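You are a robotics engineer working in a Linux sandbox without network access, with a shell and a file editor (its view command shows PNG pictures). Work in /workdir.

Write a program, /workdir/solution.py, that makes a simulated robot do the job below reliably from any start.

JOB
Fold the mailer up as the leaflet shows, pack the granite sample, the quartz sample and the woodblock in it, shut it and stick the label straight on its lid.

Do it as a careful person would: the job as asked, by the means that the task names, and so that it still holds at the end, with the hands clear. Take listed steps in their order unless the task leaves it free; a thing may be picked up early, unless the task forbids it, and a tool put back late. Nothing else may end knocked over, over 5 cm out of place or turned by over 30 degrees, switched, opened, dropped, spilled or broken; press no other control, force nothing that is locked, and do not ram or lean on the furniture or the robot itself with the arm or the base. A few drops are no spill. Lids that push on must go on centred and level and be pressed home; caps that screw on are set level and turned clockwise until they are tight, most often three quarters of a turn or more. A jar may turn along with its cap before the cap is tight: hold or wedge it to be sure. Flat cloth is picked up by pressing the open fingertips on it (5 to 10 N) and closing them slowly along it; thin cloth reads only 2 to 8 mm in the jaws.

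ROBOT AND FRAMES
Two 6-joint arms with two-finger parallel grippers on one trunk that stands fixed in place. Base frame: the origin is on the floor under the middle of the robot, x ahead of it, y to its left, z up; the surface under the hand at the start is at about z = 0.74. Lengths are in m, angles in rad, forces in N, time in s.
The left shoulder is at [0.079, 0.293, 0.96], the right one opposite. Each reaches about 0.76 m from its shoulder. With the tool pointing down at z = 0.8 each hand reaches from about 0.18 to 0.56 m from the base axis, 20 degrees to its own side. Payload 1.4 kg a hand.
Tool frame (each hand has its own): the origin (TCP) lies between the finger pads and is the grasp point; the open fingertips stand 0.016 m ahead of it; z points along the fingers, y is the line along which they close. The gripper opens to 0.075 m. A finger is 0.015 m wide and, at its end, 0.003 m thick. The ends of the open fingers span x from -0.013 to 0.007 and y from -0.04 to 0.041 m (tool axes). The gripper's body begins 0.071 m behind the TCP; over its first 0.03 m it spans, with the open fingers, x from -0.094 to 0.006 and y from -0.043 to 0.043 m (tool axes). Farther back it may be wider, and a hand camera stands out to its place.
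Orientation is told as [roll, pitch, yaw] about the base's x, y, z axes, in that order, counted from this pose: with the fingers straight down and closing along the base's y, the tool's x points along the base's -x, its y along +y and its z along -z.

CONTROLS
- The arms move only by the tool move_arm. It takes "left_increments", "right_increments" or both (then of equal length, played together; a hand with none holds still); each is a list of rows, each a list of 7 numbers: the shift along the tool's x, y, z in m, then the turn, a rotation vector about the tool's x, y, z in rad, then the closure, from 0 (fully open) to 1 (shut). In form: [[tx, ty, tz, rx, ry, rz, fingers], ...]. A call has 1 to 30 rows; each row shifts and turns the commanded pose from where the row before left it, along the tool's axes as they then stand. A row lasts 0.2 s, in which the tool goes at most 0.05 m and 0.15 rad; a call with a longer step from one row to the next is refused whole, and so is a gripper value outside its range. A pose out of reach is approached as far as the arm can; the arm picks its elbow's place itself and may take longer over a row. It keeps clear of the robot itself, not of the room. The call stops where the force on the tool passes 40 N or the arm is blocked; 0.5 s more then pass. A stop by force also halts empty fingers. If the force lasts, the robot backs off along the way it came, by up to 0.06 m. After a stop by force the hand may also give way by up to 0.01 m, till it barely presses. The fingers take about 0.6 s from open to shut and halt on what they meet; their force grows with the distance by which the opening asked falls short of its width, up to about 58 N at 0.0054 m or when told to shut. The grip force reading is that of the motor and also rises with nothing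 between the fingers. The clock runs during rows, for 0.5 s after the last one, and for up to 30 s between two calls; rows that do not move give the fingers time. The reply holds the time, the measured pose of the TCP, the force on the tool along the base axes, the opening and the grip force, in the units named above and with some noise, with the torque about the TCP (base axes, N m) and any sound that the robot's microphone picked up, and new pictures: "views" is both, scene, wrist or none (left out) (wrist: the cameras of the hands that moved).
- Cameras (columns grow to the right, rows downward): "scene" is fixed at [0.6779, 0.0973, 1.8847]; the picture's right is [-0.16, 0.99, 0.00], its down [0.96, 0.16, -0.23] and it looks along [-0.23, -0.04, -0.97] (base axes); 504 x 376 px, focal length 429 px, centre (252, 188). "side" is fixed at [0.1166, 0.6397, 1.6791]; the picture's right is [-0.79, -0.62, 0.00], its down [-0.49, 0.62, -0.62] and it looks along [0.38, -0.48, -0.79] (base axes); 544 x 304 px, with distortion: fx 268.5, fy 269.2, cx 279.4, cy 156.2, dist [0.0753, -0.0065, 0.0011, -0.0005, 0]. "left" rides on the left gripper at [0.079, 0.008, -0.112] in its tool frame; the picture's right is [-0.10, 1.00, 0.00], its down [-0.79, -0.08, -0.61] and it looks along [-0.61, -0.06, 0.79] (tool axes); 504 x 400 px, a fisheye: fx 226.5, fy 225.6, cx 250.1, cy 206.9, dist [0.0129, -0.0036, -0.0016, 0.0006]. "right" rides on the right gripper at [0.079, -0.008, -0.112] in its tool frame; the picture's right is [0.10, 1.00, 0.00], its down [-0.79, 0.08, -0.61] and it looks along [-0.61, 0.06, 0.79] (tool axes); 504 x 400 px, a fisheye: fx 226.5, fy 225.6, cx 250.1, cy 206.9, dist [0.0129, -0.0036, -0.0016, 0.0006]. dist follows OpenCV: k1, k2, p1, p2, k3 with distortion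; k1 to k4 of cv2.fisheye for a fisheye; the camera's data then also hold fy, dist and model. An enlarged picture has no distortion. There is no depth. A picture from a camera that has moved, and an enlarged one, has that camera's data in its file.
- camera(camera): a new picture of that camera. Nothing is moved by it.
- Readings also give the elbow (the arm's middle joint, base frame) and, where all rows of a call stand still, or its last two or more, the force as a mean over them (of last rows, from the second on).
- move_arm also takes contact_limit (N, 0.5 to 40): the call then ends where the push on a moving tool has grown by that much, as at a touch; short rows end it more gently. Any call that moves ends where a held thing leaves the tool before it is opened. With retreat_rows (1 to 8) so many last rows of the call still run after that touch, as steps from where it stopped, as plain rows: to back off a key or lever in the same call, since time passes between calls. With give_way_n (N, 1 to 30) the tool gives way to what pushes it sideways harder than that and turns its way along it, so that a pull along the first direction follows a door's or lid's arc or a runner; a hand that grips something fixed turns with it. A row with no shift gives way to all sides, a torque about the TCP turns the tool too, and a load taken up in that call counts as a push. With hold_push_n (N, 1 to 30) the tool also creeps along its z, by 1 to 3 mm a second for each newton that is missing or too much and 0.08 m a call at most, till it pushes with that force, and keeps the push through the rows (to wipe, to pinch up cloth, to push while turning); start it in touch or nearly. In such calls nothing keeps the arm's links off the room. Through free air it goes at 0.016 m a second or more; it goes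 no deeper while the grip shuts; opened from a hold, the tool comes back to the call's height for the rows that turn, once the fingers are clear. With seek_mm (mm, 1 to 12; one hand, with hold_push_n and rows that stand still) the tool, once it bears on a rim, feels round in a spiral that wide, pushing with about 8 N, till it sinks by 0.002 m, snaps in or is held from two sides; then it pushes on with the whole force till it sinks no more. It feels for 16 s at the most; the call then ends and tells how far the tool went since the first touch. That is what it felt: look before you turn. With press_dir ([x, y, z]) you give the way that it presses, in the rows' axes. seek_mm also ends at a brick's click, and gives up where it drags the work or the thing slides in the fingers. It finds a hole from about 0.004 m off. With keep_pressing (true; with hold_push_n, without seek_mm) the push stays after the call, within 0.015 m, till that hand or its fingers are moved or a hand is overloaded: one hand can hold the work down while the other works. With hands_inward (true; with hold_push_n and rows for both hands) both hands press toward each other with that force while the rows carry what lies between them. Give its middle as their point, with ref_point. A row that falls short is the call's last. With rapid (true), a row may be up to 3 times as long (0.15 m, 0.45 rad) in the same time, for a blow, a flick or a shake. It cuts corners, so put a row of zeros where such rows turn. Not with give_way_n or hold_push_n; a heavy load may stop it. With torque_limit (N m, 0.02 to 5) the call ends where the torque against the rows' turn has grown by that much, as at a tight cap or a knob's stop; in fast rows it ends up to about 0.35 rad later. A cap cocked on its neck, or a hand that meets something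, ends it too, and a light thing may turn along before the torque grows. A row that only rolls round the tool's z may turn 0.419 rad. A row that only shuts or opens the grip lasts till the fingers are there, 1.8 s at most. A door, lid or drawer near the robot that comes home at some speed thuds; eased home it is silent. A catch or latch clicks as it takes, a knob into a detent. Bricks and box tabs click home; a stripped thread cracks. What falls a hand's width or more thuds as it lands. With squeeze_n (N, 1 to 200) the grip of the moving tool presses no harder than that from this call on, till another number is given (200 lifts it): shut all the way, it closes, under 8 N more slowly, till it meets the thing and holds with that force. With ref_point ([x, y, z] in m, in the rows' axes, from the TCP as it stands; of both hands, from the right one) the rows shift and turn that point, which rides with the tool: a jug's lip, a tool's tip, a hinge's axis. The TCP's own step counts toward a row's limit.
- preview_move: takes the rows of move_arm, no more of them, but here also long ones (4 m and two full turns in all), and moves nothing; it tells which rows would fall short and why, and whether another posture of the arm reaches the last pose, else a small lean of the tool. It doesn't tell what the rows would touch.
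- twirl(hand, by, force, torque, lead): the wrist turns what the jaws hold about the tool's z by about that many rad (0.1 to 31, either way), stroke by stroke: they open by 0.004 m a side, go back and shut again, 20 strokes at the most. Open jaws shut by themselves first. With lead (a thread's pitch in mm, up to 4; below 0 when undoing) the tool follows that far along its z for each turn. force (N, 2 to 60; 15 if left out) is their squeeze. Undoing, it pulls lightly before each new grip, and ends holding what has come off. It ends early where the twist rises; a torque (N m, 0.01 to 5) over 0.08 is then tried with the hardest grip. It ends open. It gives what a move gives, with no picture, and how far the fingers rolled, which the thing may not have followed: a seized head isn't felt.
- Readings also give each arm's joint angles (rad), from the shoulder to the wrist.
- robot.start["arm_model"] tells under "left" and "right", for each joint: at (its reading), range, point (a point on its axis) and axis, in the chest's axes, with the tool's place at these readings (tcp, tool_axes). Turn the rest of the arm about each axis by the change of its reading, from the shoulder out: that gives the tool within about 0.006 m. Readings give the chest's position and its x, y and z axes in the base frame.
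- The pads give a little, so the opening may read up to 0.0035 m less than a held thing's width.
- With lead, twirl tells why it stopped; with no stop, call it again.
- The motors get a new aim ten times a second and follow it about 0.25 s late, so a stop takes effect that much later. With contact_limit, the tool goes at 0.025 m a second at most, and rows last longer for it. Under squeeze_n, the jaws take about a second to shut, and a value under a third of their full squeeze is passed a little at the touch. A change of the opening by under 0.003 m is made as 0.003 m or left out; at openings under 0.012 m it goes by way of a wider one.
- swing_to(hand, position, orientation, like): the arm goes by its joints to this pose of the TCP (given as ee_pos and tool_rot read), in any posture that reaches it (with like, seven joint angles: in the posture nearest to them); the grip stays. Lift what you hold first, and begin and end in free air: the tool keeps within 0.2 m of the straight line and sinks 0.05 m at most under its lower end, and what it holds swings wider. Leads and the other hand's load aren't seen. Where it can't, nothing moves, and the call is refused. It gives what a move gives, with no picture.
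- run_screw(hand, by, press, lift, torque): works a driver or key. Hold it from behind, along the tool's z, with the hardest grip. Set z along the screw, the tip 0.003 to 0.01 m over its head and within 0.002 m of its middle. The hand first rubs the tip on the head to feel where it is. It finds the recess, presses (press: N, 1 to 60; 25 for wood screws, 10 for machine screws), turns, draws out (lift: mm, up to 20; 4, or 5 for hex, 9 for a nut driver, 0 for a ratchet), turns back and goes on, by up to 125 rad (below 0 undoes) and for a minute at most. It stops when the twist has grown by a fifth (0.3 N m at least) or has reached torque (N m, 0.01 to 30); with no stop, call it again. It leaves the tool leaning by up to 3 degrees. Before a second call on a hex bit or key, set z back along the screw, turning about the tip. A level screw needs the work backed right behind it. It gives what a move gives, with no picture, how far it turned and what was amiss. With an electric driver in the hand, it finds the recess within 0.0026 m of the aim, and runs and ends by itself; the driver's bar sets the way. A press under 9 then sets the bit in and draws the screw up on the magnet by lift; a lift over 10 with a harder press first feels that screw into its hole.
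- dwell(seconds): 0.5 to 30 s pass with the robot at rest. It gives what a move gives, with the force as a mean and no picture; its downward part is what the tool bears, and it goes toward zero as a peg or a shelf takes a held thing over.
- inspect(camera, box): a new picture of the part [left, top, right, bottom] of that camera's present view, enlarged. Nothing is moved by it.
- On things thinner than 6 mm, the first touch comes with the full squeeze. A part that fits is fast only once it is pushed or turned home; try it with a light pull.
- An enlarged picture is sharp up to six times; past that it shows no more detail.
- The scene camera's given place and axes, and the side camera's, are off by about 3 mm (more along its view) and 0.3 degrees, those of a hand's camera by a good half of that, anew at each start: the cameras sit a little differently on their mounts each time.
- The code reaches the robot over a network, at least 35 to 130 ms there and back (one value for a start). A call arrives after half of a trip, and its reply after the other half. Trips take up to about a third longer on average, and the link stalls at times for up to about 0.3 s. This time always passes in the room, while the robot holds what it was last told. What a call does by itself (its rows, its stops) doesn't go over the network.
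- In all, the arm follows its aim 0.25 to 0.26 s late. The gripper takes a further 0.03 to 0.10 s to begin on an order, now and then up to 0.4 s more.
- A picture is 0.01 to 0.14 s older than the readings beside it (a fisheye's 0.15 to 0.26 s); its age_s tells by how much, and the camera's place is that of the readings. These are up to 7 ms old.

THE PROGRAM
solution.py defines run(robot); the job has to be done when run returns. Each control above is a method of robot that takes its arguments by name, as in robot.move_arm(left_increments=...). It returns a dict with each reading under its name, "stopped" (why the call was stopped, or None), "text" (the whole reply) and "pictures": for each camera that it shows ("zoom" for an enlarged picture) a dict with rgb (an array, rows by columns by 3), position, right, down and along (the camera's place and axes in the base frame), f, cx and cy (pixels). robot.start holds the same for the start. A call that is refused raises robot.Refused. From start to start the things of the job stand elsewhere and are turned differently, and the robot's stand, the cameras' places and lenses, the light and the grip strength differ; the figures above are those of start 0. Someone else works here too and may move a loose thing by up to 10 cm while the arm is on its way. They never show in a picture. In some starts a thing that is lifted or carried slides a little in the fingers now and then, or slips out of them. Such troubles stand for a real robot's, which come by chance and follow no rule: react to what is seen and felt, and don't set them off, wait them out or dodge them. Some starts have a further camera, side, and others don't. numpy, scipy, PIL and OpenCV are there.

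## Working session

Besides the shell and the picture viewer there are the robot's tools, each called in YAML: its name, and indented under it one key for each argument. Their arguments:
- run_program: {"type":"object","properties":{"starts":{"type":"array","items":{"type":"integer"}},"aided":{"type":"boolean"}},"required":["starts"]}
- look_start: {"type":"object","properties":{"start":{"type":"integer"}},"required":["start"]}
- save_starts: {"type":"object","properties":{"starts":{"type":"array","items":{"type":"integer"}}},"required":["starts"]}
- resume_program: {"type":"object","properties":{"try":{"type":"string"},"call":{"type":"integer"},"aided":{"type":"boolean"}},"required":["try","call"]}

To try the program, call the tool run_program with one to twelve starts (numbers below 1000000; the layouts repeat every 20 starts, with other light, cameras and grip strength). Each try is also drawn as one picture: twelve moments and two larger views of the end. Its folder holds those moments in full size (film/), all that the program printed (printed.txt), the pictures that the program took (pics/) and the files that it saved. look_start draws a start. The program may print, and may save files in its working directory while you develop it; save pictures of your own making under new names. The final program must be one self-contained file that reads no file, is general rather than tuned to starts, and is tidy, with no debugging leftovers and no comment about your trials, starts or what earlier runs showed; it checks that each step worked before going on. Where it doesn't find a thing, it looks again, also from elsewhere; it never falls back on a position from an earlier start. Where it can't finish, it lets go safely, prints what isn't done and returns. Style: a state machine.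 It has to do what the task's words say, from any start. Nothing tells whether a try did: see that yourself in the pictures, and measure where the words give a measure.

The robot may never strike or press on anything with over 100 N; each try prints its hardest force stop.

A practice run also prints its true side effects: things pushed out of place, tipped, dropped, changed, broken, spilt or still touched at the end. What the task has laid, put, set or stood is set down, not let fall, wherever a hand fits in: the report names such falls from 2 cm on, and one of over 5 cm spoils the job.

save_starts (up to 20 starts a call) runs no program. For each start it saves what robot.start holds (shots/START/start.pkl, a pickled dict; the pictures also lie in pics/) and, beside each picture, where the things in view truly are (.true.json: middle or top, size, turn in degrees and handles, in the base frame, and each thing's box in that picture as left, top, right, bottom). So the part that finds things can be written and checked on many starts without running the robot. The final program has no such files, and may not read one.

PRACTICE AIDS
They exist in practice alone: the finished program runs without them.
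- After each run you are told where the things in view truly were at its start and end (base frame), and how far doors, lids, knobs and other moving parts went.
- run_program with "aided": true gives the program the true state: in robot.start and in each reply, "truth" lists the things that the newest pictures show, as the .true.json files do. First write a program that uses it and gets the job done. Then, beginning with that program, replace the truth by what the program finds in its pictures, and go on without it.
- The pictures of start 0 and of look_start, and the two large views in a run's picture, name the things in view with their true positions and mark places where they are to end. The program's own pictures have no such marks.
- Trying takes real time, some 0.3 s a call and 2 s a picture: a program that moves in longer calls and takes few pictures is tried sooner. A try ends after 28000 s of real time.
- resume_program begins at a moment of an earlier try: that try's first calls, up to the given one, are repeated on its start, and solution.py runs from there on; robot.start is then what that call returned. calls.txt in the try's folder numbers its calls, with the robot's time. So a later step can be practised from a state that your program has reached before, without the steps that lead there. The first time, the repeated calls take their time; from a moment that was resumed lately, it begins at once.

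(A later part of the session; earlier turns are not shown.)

```bash
cd /workdir && cat src/k_label.py dev.py tools/build.py tools/ed.py tools/dry.py; cat tools/tr.sh tools/sec.sh; ls over.py 2>/dev/null && cat over.py
```

```text
LABEL_BERTH = 22
PINCHED = 14


def pincers(heading, pitch, spin):
    """The tool pointing so many degrees below level, jaws one above the other, and turned by `spin` in their plane."""
    return tool(heading, 90 - pitch) @ rot(EZ, -math.pi / 2) @ rot(EY, math.radians(spin))


class Labelling(Closing):
    """The states that take the label and stick it on."""

    def label_grip(self, label):
        """The pitch at the feeder, the spin and the pitch over the lid that leave the arm most room."""
        arm, ahead = self.arms["right"], ahead_of(label)
        edge = np.r_[label[:2], LABEL_LEVEL] - 0.04 * ahead
        boxes = [Box((0.6, 0, 0), (1, 2, 0.2), TABLE - 0.2), feeder_boxes(label + 0.012 * ahead)[0]]

        def room(places, heading, spin):
            return max((min(0.02, *(arm.leeway(dict(at=at, tool=pincers(heading, pitch, spin), pad=1, gap=0.02), boxes)
                                    for at in places)) - 2e-4 * pitch, pitch) for pitch in range(25, 61, 5))

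        options = []
        for spin in range(-30, 31, 10):
            taking = room([edge + 0.014 * (ahead - EZ), edge - 0.012 * (ahead + EZ), edge + 0.05 * EZ], math.degrees(label[2]), spin)
            laying = room([self.mailer.at(LABEL_BERTH, v, z) for v, z in ((-10, 115), (-25, 68), (-55, 72))],
                          math.degrees(self.mailer.yaw) + 90, spin)
            options.append((min(taking[0], laying[0]) + 0.3 * (taking[0] + laying[0]) - 1e-4 * abs(spin), taking[1], spin, laying[1]))
        return max(options)[1:]

    def take_label(self):
        self.hand = "right"
        self.take_stock()
        arm, label = self.arms["right"], fit_label(self.look_over(np.r_[self.label[:2], LABEL_LEVEL], 0.11)[1], self.label)[0]
        pitch, self.spin, self.pitch = self.label_grip(label)
        ahead = ahead_of(label)
        edge = np.r_[label[:2], LABEL_LEVEL] - 0.04 * ahead
        below = PINCHED * math.tan(math.radians(pitch)) + 2
        pose = pincers(math.degrees(label[2]), pitch, self.spin)

        def place(depth, height):
            return edge + (depth * ahead + height * EZ) * MM

        gap = min((below + 12) / cos_sin(pitch)[0], 70)
        self.rig.go({"right": [dict(at=place(-30, 50), tool=pose, gap=gap * MM, pad=1)]}, rest=2)
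        seen, clearness = fit_label(self.rig.look("right"), label)
        self.note("label seen %s %.2f" % ((seen - label) * (1000, 1000, 57.3), clearness), ("label",))
        if clearness < 0.3 or np.linalg.norm(seen[:2] - label[:2]) > 0.015:
            raise Trouble("the label is no longer where it was")
        self.rig.go({"right": [dict(at=place(-12, 30)), dict(at=place(-12, -below), pace=0.012)]}, rest=2)
        self.note("before %s %s %s" % (pitch, self.spin, self.pitch), ("right", "label"))
        edge -= arm.tip - arm.aim["at"]
        self.rig.go({"right": [dict(at=place(PINCHED, -below), pace=0.005)]}, rest=2)
        self.note("under", ("right", "label"))
        self.rig.go({"right": [dict(at=place(PINCHED - 1, 0), gap=0.0, rows=8)]}, rest=3, squeeze_n=200)
        self.note("pinched", ("right", "label"))
        self.rig.go({"right": [dict(at=place(PINCHED + 2, 20), pace=0.005)]}, rest=1)
        self.note("peeling", ("right", "label"))
        self.rig.go({"right": [dict(at=place(PINCHED + 14, 50), pace=0.006), dict(at=place(PINCHED + 14, 85), pace=0.01)]}, rest=2)
        self.note("peeled %.2f" % (arm.width * 1000), ("right", "label"))
        self.label = label
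        return "lay_label"

    def sight_label(self, v, z):
        """The label as the scene camera finds it on or over the lid: u, v and turn in the mailer's frame, and how clearly."""
        expected = self.mailer.at(LABEL_BERTH, v, z)
        heading = self.mailer.yaw + math.pi / 2
        seen, clearness = fit_label(self.rig.overview(expected, 0.13), np.r_[expected[:2], heading], expected[2])
        place = *((seen - self.mailer.p)[:2] @ self.mailer.R[:2, :2] / MM), math.degrees(seen[2] - heading)
        self.note("label sighted %s %.2f" % (np.array(place), clearness), ("scene",))
        return (*place, clearness)

    def label_left_behind(self):
        """How clearly a label shows on the feeder."""
        return fit_label(self.rig.overview(np.r_[self.label[:2], LABEL_LEVEL], 0.11), self.label)[1]

    def lay_label(self):
        self.hand = "right"
        free, pose = 80 - PINCHED, pincers(0, self.pitch, self.spin)

        def tips(angle, above=0.0):
            c, s = cos_sin(angle)
            return np.array([LABEL_BERTH, 42 - free * c, 66 + free * s + above])

        self.work([dict(at=tips(self.pitch, 50), tool=pose, pace=15), dict(at=tips(self.pitch, 15), pace=10)], rest=2)
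        self.observe("right")
        carried, behind = self.sight_label(*(tips(self.pitch, 15)[1:] + (42, 81)) / 2)[3], self.label_left_behind()
        self.note("left behind %.2f" % behind)
        if carried < 0.3 and behind > 0.65:
            raise Trouble("the label has stayed on the feeder")
        miss = self.place_of("right") - self.aim_of("right")
        self.work([dict(at=tips(self.pitch, 0) - miss, pace=4), dict(at=tips(self.pitch - 12) - miss, pace=4)], rest=2)
        self.note("touched", ("right", "side"))
        self.work([dict(at=tips(a) - miss) for a in sweep(self.pitch - 12, 5, 3)], rest=2)
        self.note("laid", ("right", "side", "scene"))
        self.work(helper=[dict(at=(-40, 25, 130), tool=(-78, 31, -18), gap=0, pad=0)])
        self.press_on("left", (LABEL_BERTH, 24, 68), 6, (-78, 31, -18))
        self.note("held", ("right", "left", "side"))
        self.work([dict(gap=8, rows=3)], rest=1)
        self.note("opened", ("right", "side"))
        self.work([dict(at=tips(5) - miss + (0, -30, 0), pace=4)], rest=1)
        self.note("withdrawn", ("right", "side"))
        self.work([dict(at=(90, -60, 130))], self.lift_off("left", 100), rest=1)
        return "rub"

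    def rub(self):
        """The label is rubbed down in three strokes, from the end that already sticks."""
        self.hand, pose = "right", (20, 38, 0)
        self.work([dict(at=(70, -10, 120), tool=pose, gap=0, pad=0)], [dict(at=(-72, 0, 100), tool=(-30, 30, -25))])
        self.press_on("left", (-72, 0, 67), 16, (-30, 30, -25))
        for u in LABEL_BERTH + np.array([0, 19, -17]):
            self.press_on("right", (u, 42, 69), 3, pose)
            u, v, z = self.aim_of("right")
            self.work([dict(push=(0, -1.5, -3)), dict(at=(u, v - 97, z - 1), pace=7)], [dict(push=(0, 2.5, -16))], rest=1)
            self.note("rubbed")
            self.work(self.lift_off("right", 88), [dict(push=(0, 0, -16))])
        self.park(*SIDE)
        return "check"

    def check(self):
        self.observe(expect={"lid": (91, 65)})
        self.require("lid", 80)
        u, v, turn, clearness = self.sight_label(0, 66)
        self.note("end", ("side", "scene"))
        if clearness < 0.5 or abs(turn) > 8 or math.hypot(u - LABEL_BERTH, v) > 18:
            raise Trouble("the label does not sit straight in its place")


import base64, zlib, pickle, time, traceback
np.set_printoptions(precision=1, suppress=True, linewidth=200)
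LOG = open("log.txt", "w"); TRACE = open("trace.pkl", "wb")
def log(*a): print(*a, file=LOG, flush=True)
SHORT = {"front": "front wall", "back": "back wall", "lid": "lid", "tuck": "tuck flap"}
for _s in SIDE:
    SHORT.update({_s + " front ear": _s + " front ear", _s + " back ear": _s + " back ear", _s + " outer": _s + " outer wall",
                  _s + " top": _s + " wall top", _s + " inner": _s + " inner wall", _s + " wing": _s + " lid wing"})
LAYOUTS = [(0.404, 0.047), (0.349, 0.118), (0.415, 0.061), (0.454, -0.037), (0.474, -0.094), (0.36, 0.131), (0.49, -0.028), (0.469, 0.162), (0.34, 0.088), (0.451, 0.098), (0.453, 0.157), (0.448, 0.02), (0.426, 0.05), (0.451, 0.333), (0.472, 0.073), (0.497, 0.134), (0.352, 0.002), (0.449, 0.017), (0.455, 0.194), (0.417, 0.177)]
def abbr(n): return "".join(w[0] for w in n.split()) if " " in n else n[:4]


class Tap:
    """Counts calls and keeps the truth."""
    def __init__(s, robot, n=0):
        s.r, s.n, s.start, s.Refused, s.truth, s.t = robot, n, robot.start, robot.Refused, {}, robot.start.get("t", 0)
        s.keep(robot.start); s.job = None
        if "left" not in (s.start.get("pictures") or {}):
            dummy = dict(rgb=np.zeros((4, 4, 3), np.uint8), position=[0, 0, 0], right=[1, 0, 0], down=[0, 1, 0], along=[0, 0, 1], f=1, cx=1, cy=1)
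            s.start = {**s.start, "pictures": {"left": dummy, "right": dummy}}
    def keep(s, r):
        if r.get("truth"): s.truth = {e["name"]: e for e in r["truth"]}
        s.t = r.get("t", s.t)
    def __getattr__(s, name):
        def call(**k):
            s.n += 1
            r = getattr(s.r, name)(**k); s.keep(r)
            rec = {q: v for q, v in r.items() if q not in ("pictures",)}
            rec.update(n=s.n, call=name, opts={q: v for q, v in k.items() if "incr" not in q}, cams=list(r.get("pictures") or []))
            j = s.job
            if j and j.mailer: rec.update(mailer=(j.mailer.p, j.mailer.R, dict(j.mailer.angles)), hand=j.hand, scene_error=j.rig.scene_error,
                arms={h: dict(offsets=a.offsets, mount=a.mount, shift=a.shift, camera=a.camera, q=a.true_angles - a.offsets, aim=a.aim) for h, a in j.arms.items()})
            pickle.dump(rec, TRACE); TRACE.flush()
            if name not in ("camera", "inspect"):
                for l in r["text"].split("\n"):
                    if not l.startswith(("t:", "left_", "right_", "chest")) and "joints allow" not in l and "stops so far" not in l and l.strip(): log("   TEXT #%d" % s.n, l[:200])
            return r
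        return call


class Dev(Job):
    def __init__(s, robot):
        s.tap = Tap(robot); super().__init__(s.tap); s.tap.job = s
    def true_angles(s):
        return {n: s.tap.truth["mailer " + t]["now"] for n, t in SHORT.items() if "mailer " + t in s.tap.truth}
    def true_pose(s):
        m = s.tap.truth.get("mailer")
        if not m or s.mailer is None: return ""
        return "pose err %s %.1f tilt %s" % ((s.mailer.at(0, 0, 1.5) - m["centre"]) @ s.mailer.R * 1000, math.degrees(wrap(s.mailer.yaw - math.radians(m["yaw"]))), m.get("tilt"))
    def hands(s, only_helper=False):
        out = ""
        for h in (s.hand, OTHER[s.hand]):
            a = s.arms[h]
            if (h == s.hand and not only_helper) or np.any(a.aim["push"]):
                out += " %s %s d%s F%s w%.1f/%.0f" % (h[0], np.round(s.aim_of(h)).astype(int), np.round(s.place_of(h) - s.aim_of(h)).astype(int), np.round(a.push @ s.mailer.R * (-SIDE[s.hand], 1, 1)).astype(int), a.width * 1000, a.reading.get(h + '_finger_force', 0))
        return out
    def note(s, tag, cams=None):
        if "dry" in s.tap.start: return
        if tag in ("hold", "slid"): return log(tag + s.hands(True))
        angles, pose, first = {}, "", s.tap.n + 1
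        for c in cams or (s.hand,):
            if c in SIDE: s.rig.look(c)
            elif c in s.cams or c == "label":
                p, size = (s.arms["right"].tip, 0.08) if c == "label" else (s.mailer.at(0, 20, 40), 0.2) if s.mailer.angles["lid"] < 80 else (s.mailer.at(10, 0, 66), 0.09)
                if c == "label": c = "side" if "side" in s.cams else "scene"
                pic = Picture(s.cams[c]); u, v = pic.project(p); k = size * pic.f[0] / np.linalg.norm(p - pic.position); H, W = pic.rgb.shape[:2]
                s.tap.inspect(camera=c, box=[int(max(0, u - k * W / H)), int(max(0, v - k)), int(min(W, u + k * W / H)), int(min(H, v + k))])
            angles.update(s.true_angles()); pose = s.true_pose() or pose
            e = s.tap.truth.get("label")
            if e and hasattr(s, "spin"): angles = {}; pose = "label %s yaw %.1f tilt %s size %s" % ((e["centre"] - s.mailer.p) @ s.mailer.R * 1000, e["yaw"] - math.degrees(s.mailer.yaw), e["tilt"], e["size"])
        log("%s #%d t%.0f" % (tag, first, s.tap.t) + s.hands(), "|", " ".join("%s=%.0f" % (abbr(n), a) for n, a in angles.items() if abs(a) > 1 or abs(s.mailer.angles[n]) > 1), "|", pose)
    def observe(s, hand=None, expect=None):
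        if "dry" in s.tap.start:
            s.mailer = s.mailer.folded({n: float(np.ravel(a)[0]) for n, a in (expect or {}).items()}); return 200
        n = super().observe(hand, expect); t = s.true_angles()
        log("  look #%d %s n=%d" % (s.tap.n, hand, n), " ".join("%s %.0f/%s" % (abbr(m), s.mailer.angles[m], "%.0f" % t[m] if m in t else "?") for m in NAMES[1:] if m in (expect or {}) or abs(t.get(m, s.mailer.angles[m]) - s.mailer.angles[m]) > 3), s.true_pose())
        if CHEAT: s.mailer = s.mailer.folded(t)
        return n
    def true_blocks(s):
        return [np.r_[e["centre"][:2], math.radians(e["yaw"] + 90)] for n, e in s.tap.truth.items() if n.endswith("sample") or n == "woodblock"]
    def take_stock(s):
        super().take_stock(); tb = s.true_blocks(); e = s.tap.truth.get("label")
        err = lambda b, t: "%.0f,%.0f,%.0f" % (*(b[:2] - t[:2]) * 1000, (math.degrees(b[2] - t[2]) + 90) % 180 - 90)
        log("  stock #%d" % s.tap.n, [("%.3f,%.3f" % tuple(b[:2]), err(b, min(tb, key=lambda t: np.linalg.norm(t[:2] - b[:2]))) if tb else "") for b in s.blocks],
            e and err(s.label, np.r_[e["centre"][:2], math.radians(e["yaw"] + 90)]), s.true_pose())
    def drag(s, b, g):
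        log("  drag %.3f,%.3f -> %.3f,%.3f" % (*b[:2], *g[:2])); super().drag(b, g)
    def stroke(s, g, *a):
        m = s.mailer; super().stroke(g, *a)
        log("  stroke (%.3f %.3f %.0f) -> (%.3f %.3f %.0f) miss %s %.1f" % (*m.p[:2], math.degrees(m.yaw), *g.p[:2], math.degrees(g.yaw), (s.mailer.p - g.p)[:2] * 1000, math.degrees(wrap(s.mailer.yaw - g.yaw))))
    def save(s, state):
        keep = pack_up({k: v for k, v in s.__dict__.items() if k not in ("tap", "rig", "arms", "cams", "zone")})
        arms = {h: {k: v for k, v in a.__dict__.items()} for h, a in s.arms.items()}
        for a in arms.values(): a["reading"] = {k: v for k, v in a["reading"].items() if k not in ("pictures", "text", "truth")}
        cams = {c: {k: v for k, v in d.items() if k != "rgb"} | {"shape": np.shape(d["rgb"])} for c, d in s.cams.items()}
        open("state_%03d_%s.pkl" % (s.tap.n, state), "wb").write(zlib.compress(pickle.dumps(dict(state=state, n=s.tap.n, t=s.tap.t, keep=keep, arms=arms, cams=cams, scene_error=s.rig.scene_error))))
    def restore(s, d):
        s.__dict__.update(unpack(d["keep"])); s.tap.n = d["n"]; s.rig.scene_error = d["scene_error"]
        for h, a in d["arms"].items(): s.arms[h].__dict__.update(a)
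        s.cams = {c: {**v, "rgb": np.zeros(v["shape"], np.uint8) + 50} for c, v in d["cams"].items()}
        s.rig.scene = View(s.cams["scene"]); return d["state"] if d["state"] and not START else START


def pack_up(x):
    if type(x).__name__ in ("Box", "Ground", "Mailer"): return {"__class": type(x).__name__, **pack_up(x.__dict__)}
    if isinstance(x, dict): return {k: pack_up(v) for k, v in x.items()}
    if isinstance(x, list): return [pack_up(v) for v in x]
    return x.astype(np.float16) if isinstance(x, np.ndarray) and x.size > 1e4 and x.dtype == np.float32 else x
def unpack(x):
    if isinstance(x, dict) and "__class" in x:
        o = object.__new__(globals()[x["__class"]]); o.__dict__.update({k: unpack(v) for k, v in x.items() if k != "__class"}); return o
    if isinstance(x, dict): return {k: unpack(v) for k, v in x.items()}
    if isinstance(x, list): return [unpack(v) for v in x]
    return x.astype(np.float32) if isinstance(x, np.ndarray) and x.dtype == np.float16 else x


def dev_step(s, state):
    if state == STOP: return None
    s.visits = getattr(s, "visits", 0) + 1
    if s.visits > 60: return None
    log("== %s #%d t%.0f" % (state, s.tap.n, s.tap.t))
    try: state = Job.step(s, state)
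    except Trouble as e:
        log("TROUBLE %s" % e); s.note("failed", ("left", "right", "side"))
        if not RETRY: return None
        raise
    s.tap.dwell(seconds=0.5); s.save(state); return state
Dev.step = dev_step


def run(robot):
    job = Dev(robot); state = "survey"
    if "scene" in (robot.start.get("pictures") or {}) and robot.start.get("t", 0) == 0:
        m = job.tap.truth.get("mailer"); job.layout = m and int(np.argmin(np.linalg.norm(np.array(LAYOUTS) - m["centre"][:2], axis=1)))
        job.cams = {c: d for c, d in robot.start["pictures"].items() if c in ("scene", "side")}
    else:
        saved = [pickle.loads(zlib.decompress(base64.b64decode(b))) for b in SAVED]
        key = lambda r: np.r_[r["left_ee_pos"], r["right_ee_pos"]]
        state = job.restore(min(saved, key=lambda d: np.linalg.norm(key(d["arms"]["left"]["reading"]) - key(robot.start)) if "left_ee_pos" in robot.start else 0))
    try: job.run(state)
    except Exception as e:
        log(traceback.format_exc()); print("CRASH", e)
"""build.py [stop=STATE] [cheat=0] [state pkl files...] -> solution.py (dev build)"""
import sys,glob,base64,os
opt=dict(a.split('=',1) for a in sys.argv[1:] if '=' in a)
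src=''.join(open(f).read() for f in sorted(glob.glob('/workdir/src/[a-y]_*.py')))
saved=[base64.b64encode(open(a,'rb').read()).decode() for a in sys.argv[1:] if '=' not in a]
src+='\n\nSTART=%r\nSTOP=%r\nCHEAT=%s\nRETRY=%s\nSAVED=%r\n'%(opt.get('start'),opt.get('stop','-'),opt.get('cheat','0'),opt.get('retry','1'),saved)+open('/workdir/dev.py').read()
if os.path.exists('/workdir/over.py'): src+='\n'+open('/workdir/over.py').read()
open('/workdir/solution.py','w').write(src)
def sub(f,a,b):
    f='/workdir/src/'+f if '/' not in f else f
    s=open(f).read(); assert s.count(a)==1,(f,a,s.count(a)); open(f,'w').write(s.replace(a,b))
def between(f,a,b,new):
    f='/workdir/src/'+f if '/' not in f else f
    s=open(f).read(); assert s.count(a)==1,(f,a,s.count(a)); i=s.index(a); j=s.index(b,i+1) if b else len(s); open(f,'w').write(s[:i]+new+s[j:])
"""dry.py LAYOUTS [stop=STATE] [touch=1] [times=1] : runs states without physics, reports tight spots"""
import sys,os,pickle,functools,warnings,inspect as _i
warnings.simplefilter('ignore')
os.makedirs('/tmp/dry',exist_ok=True);os.chdir('/tmp/dry')
exec(compile(open('/workdir/solution.py').read(),'solution.py','exec'));exec(open('/workdir/tools/body.py').read())
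@functools.lru_cache(None)
def cloud(w): return hand_cloud(w*0.001)
def gaps(st):
    C={};B={};out={}
    for h,(p,R,w) in st.items():
        C[h]=cloud(int(round(w*200))*5)@R.T+p;q=solve_arm(h,p,R);out['m'+h[0]]=margin(h,p,R)*1000/17.45
        B[h]=arm_balls(h,q)
        if getattr(JOB,'feeder',None): out['feed'+h[0]]=min(b.distance(C[h]).min() for b in JOB.feeder[:1 if hasattr(JOB,'spin') else 2])*1000
        out['cam'+h[0]]=(C[h][-12:,2].min()-0.74)*1000
        allp=np.r_[np.c_[C[h],np.zeros(len(C[h]))],B[h][8:]]
        out['body'+h[0]]=min(TRUNK.distance(skin_at(p,R,w)).min(),(TRUNK.distance(B[h][8:,:3])-B[h][8:,3]).min())*1000
    d=cKDTree(C['left']).query(C['right'],distance_upper_bound=0.06)[0].min()
    for a,b in (('left','right'),('right','left')):
        d=min(d,(cKDTree(C[a]).query(B[b][:,:3])[0]-B[b][:,3]).min())
    d=min(d,(np.linalg.norm(B['left'][:,None,:3]-B['right'][None,:,:3],axis=2)-B['left'][:,None,3]-B['right'][None,:,3]).min())
    out['hh']=d*1000
    return out
_g=np.stack(np.meshgrid(np.arange(-240,240,3.),np.arange(-122,295,3.)),-1).reshape(-1,2);_n=panel_at(_g)
GRID={n:np.r_[_g[_n==i],RIM_PLACE[RIM_PANEL==i]] for i,n in enumerate(NAMES)}
def hand_depth(pts,p,R,w):
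    """rough signed distance (mm) of points to the hand"""
    x,y,z=((pts-p)@R).T;h=TIP-z;ay=np.abs(y)
    x0,t=np.interp(h,FINGER[:,0],FINGER[:,1]),np.interp(h,FINGER[:,0],FINGER[:,2])
    fin=np.max([-h,h-0.08,(x0-x)*0.72,x-0.007,w/2-ay,ay-w/2-t],0)
    body=np.max([0.071-h+0.009,h-0.105,-0.096-x,x-0.007,ay-0.043],0)
    cyl=np.max([0.1-h,h-0.21,np.hypot(x+0.044,y)-0.031],0)
    cam=np.max([np.abs(x-0.088)-0.016,ay-0.019,np.abs(h-0.138)-0.016],0)
    rod=np.max([np.abs(x-0.035)-0.05,ay-0.006,np.abs(h-0.138)-0.006],0)
    return np.min([fin,body,cyl,cam,rod],0)*1000
def touching(m,h,p,R,w,lim=3):
    out={}
    q=solve_arm(h,p,R);B=arm_balls(h,q)[8:] if q is not None else np.zeros((0,4))
    for n,(Rn,pn) in m.frames().items():
        pts=pn+GRID[n]@Rn[:,:2].T*MM;d=hand_depth(pts,p,R,w).min()-1.5
        if len(B) and pts[:,2].max()>0.85: d=min(d,(np.linalg.norm(pts[:,None]-B[:,:3],axis=2)-B[:,3]).min()*1000)
        if d<lim and (pts[:,2].max()>0.75 or d<-3): out[h[0]+':'+abbr(n)]=d
    return out
class Fake:
    class Refused(Exception): pass
    def __init__(s):
        s.start=pickle.load(open('/workdir/shots/2/start.pkl','rb'));s.start['dry']=1
    def dwell(s,**k): return dict(JOB.arms['left'].reading|{k:v for k,v in JOB.arms['right'].reading.items() if k.startswith('right')},text='',t=JOB.tap.t+k.get('seconds',0))
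    camera=inspect=dwell
def dry_move(s,ways,rest=0,**opt):
    aims={h:s.arms[h].steps(w) for h,w in ways.items()};n=max(map(len,aims.values()))+rest
    plans={h:s.arms[h].commands(a+a[-1:]*(n-len(a))) for h,a in aims.items()};worst={}
    def keep(d,i):
        for k,v in d.items():
            if v<worst.get(k,(999,))[0]: worst[k]=(v,i)
    for i in range(n):
        for h in ways:
            a=s.arms[h];a.commanded,a.drag,a.aim=plans[h][i]
        if i%STRIDE and i<n-1: continue
        keep({k:v for k,v in gaps({h:(*a.commanded,a.aim['gap']) for h,a in s.arms.items()}).items() if k[:3]!='cam'},i)
        keep({k+('' if k[:3]=='cam' else "'"):v for k,v in gaps({h:(*a.tcp(a.aim),a.aim['gap']) for h,a in s.arms.items()}).items()},i)
        for h in ways:
            if JOB.mailer and TOUCH: keep(touching(JOB.mailer,h,*s.arms[h].tcp(s.arms[h].aim),s.arms[h].aim['gap']),i)
    for h,a in s.arms.items():
        p,R=a.tcp(a.aim);q=solve_arm(h,p,R);P,A,_,_=chain(h,q);q=q+FLEX*(np.cross(A,p-P)@a.aim['push']);p,R=chain(h,q)[2:]
        a.reading={**a.reading,h+'_joint angles':np.insert(q,2,0),h+'_width':0.04 if abs(a.aim['gap']-0.03)<1e-6 else a.aim['gap'],h+'_ee_pos':p,h+'_wrist_force':-a.aim['push'],h+'_tool_rot':Rotation.from_matrix(R@DOWN).as_euler('xyz')}
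    JOB.tap.t+=0.2*n+0.7;s.clicks+=1
    lim=LIM
    bad=' '.join('%s=%.0f@%d'%(k,v,i) for k,(v,i) in worst.items() if (TOUCH if ':' in k else v<lim[k[0]]))
    fr=[f for f in _i.stack() if f.filename=='solution.py' and f.function not in ('go','work','move','run')]
    if bad: print('  ','<'.join('%s:%d'%(f.function,f.lineno) for f in fr[:2]),JOB.hand[0],'n=%d'%n,bad)
    return True
Rig.move=dry_move;STRIDE=2;TOUCH=False;LIM={'m':1,'c':10,'b':4,'h':8,'f':8}
def truth(i):
    return {e['name']:e for f in glob.glob(f'/workdir/shots/{i}/pics/*.true.json') for e in json.load(open(f))['things']}
import glob,json
from PIL import Image
def loadv(f):
    d=json.load(open(f[:-4]+'.json'));d['rgb']=np.array(Image.open(f).convert('RGB'));return View(d)
class Dry(Dev):
    def look_over(s,around=None,half=0): s.park(*SIDE);return [s.view,s.view]
    def take_stock(s):
        s.park(*SIDE)
        if not hasattr(s,'ground'):
            t=truth(s.i);P=lambda e:np.r_[e['centre'][:2],math.radians(e['yaw']+90)]
            s.blocks=[P(e) for n,e in t.items() if n.endswith('sample') or n=='woodblock'];s.label=P(t['label']);s.feeder=feeder_boxes(s.label)
            s.taken=bulky(table_map(s.view,strangeness(s.view,s.mailer,s.feeder),LOW,HIGH,CELL));s.taken[:round(0.55/CELL)]=False;s.taken[:25]=True
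            s.ground=Ground(s.taken,[b.corners for b in s.feeder])
    def sight_block(s,h,b): return b
    def require_grip(s,h,w): pass
    def look_in_tray(s): pass
    def glance(s,e):
        s.glances=getattr(s,'glances',0)+1
        return {k:(52 if 'outer' in k and s.glances%2 else v[0]) for k,v in e.items()}
    def seat(s):
        s.mute=True;c=s.rig.clicks;s.seats=getattr(s,'seats',0)+1;s.seated=lambda h:False
        super().seat();del s.seated;s.rig.clicks=c+1
        if s.seats%2: s.clicks_before[s.hand]=1e9
        else: s.clicks_before[s.hand]=0
    def drag(s,b,g): super().drag(b,g);s.blocks=[g if x is b else x for x in s.blocks]
    def pick(s,h,b): r=super().pick(h,b);s.blocks=s.others(b);return r
def setup(i):
    global JOB
    JOB=Dry(Fake());JOB.i=JOB.layout=i;JOB.park(*SIDE)
    f=sorted(glob.glob('/workdir/runs/0[14]7_start%d/pics/*_scene.png'%i))[1:] or glob.glob('/workdir/shots/%d/pics/*scene.png'%i)
    JOB.view=loadv(f[0]);m=truth(i)['mailer'];JOB.mailer=Mailer.lying(*m['centre'][:2],math.radians(m['yaw']));JOB.edge=near_edge(JOB.view);return JOB
if __name__=='__main__':
    a=sys.argv[1:];opt=dict(x.split('=') for x in a if '=' in x);TOUCH='touch' in opt
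    for i in [int(x) for x in a if x.isdigit()]:
        job=setup(i);state='plan';print('--',i);ts=[]
        try:
            while state and state!=opt.get('stop') and len(ts)<40:
                t=job.tap.t;name=state;state=getattr(job,state)();ts.append('%s %.0f'%(name,job.tap.t-t))
        except Trouble as e: print('TROUBLE',state,e)
        print(', '.join(ts) if 'times' in opt else '',int(job.tap.t))
#!/bin/bash
# tr.sh RUN [before] [max]: lines before the first TROUBLEs
for d in /workdir/runs/$1*; do echo "-- $(basename $d)"; grep -v "^slid\|^hold" $d/log.txt | grep -m ${3:-1} -B ${2:-3} TROUBLE | sed 's/pose err//; s/tilt 0$//; s/(the readings.*//; s/; the commanded.*//; s/ l \[[^|]*w0.0[^|]*|/|/' | cut -c1-220; done
#!/bin/bash
# sec.sh RUN_startS STATE [lines]: log from the first visit of STATE on
awk "/^== $2/{p=1} p" /workdir/runs/$1/log.txt | grep -v "stops so far" | sed 's/pose err//; s/tilt 0$//; s/(the readings.*//; s/; the commanded.*//; s/ w0.0\/4[0-9]//g; s/  */ /g; s/\[ /[/g; s/rfe 0\/[0-9]* //' | cut -c1-${4:-210} | head -${3:-30}
```

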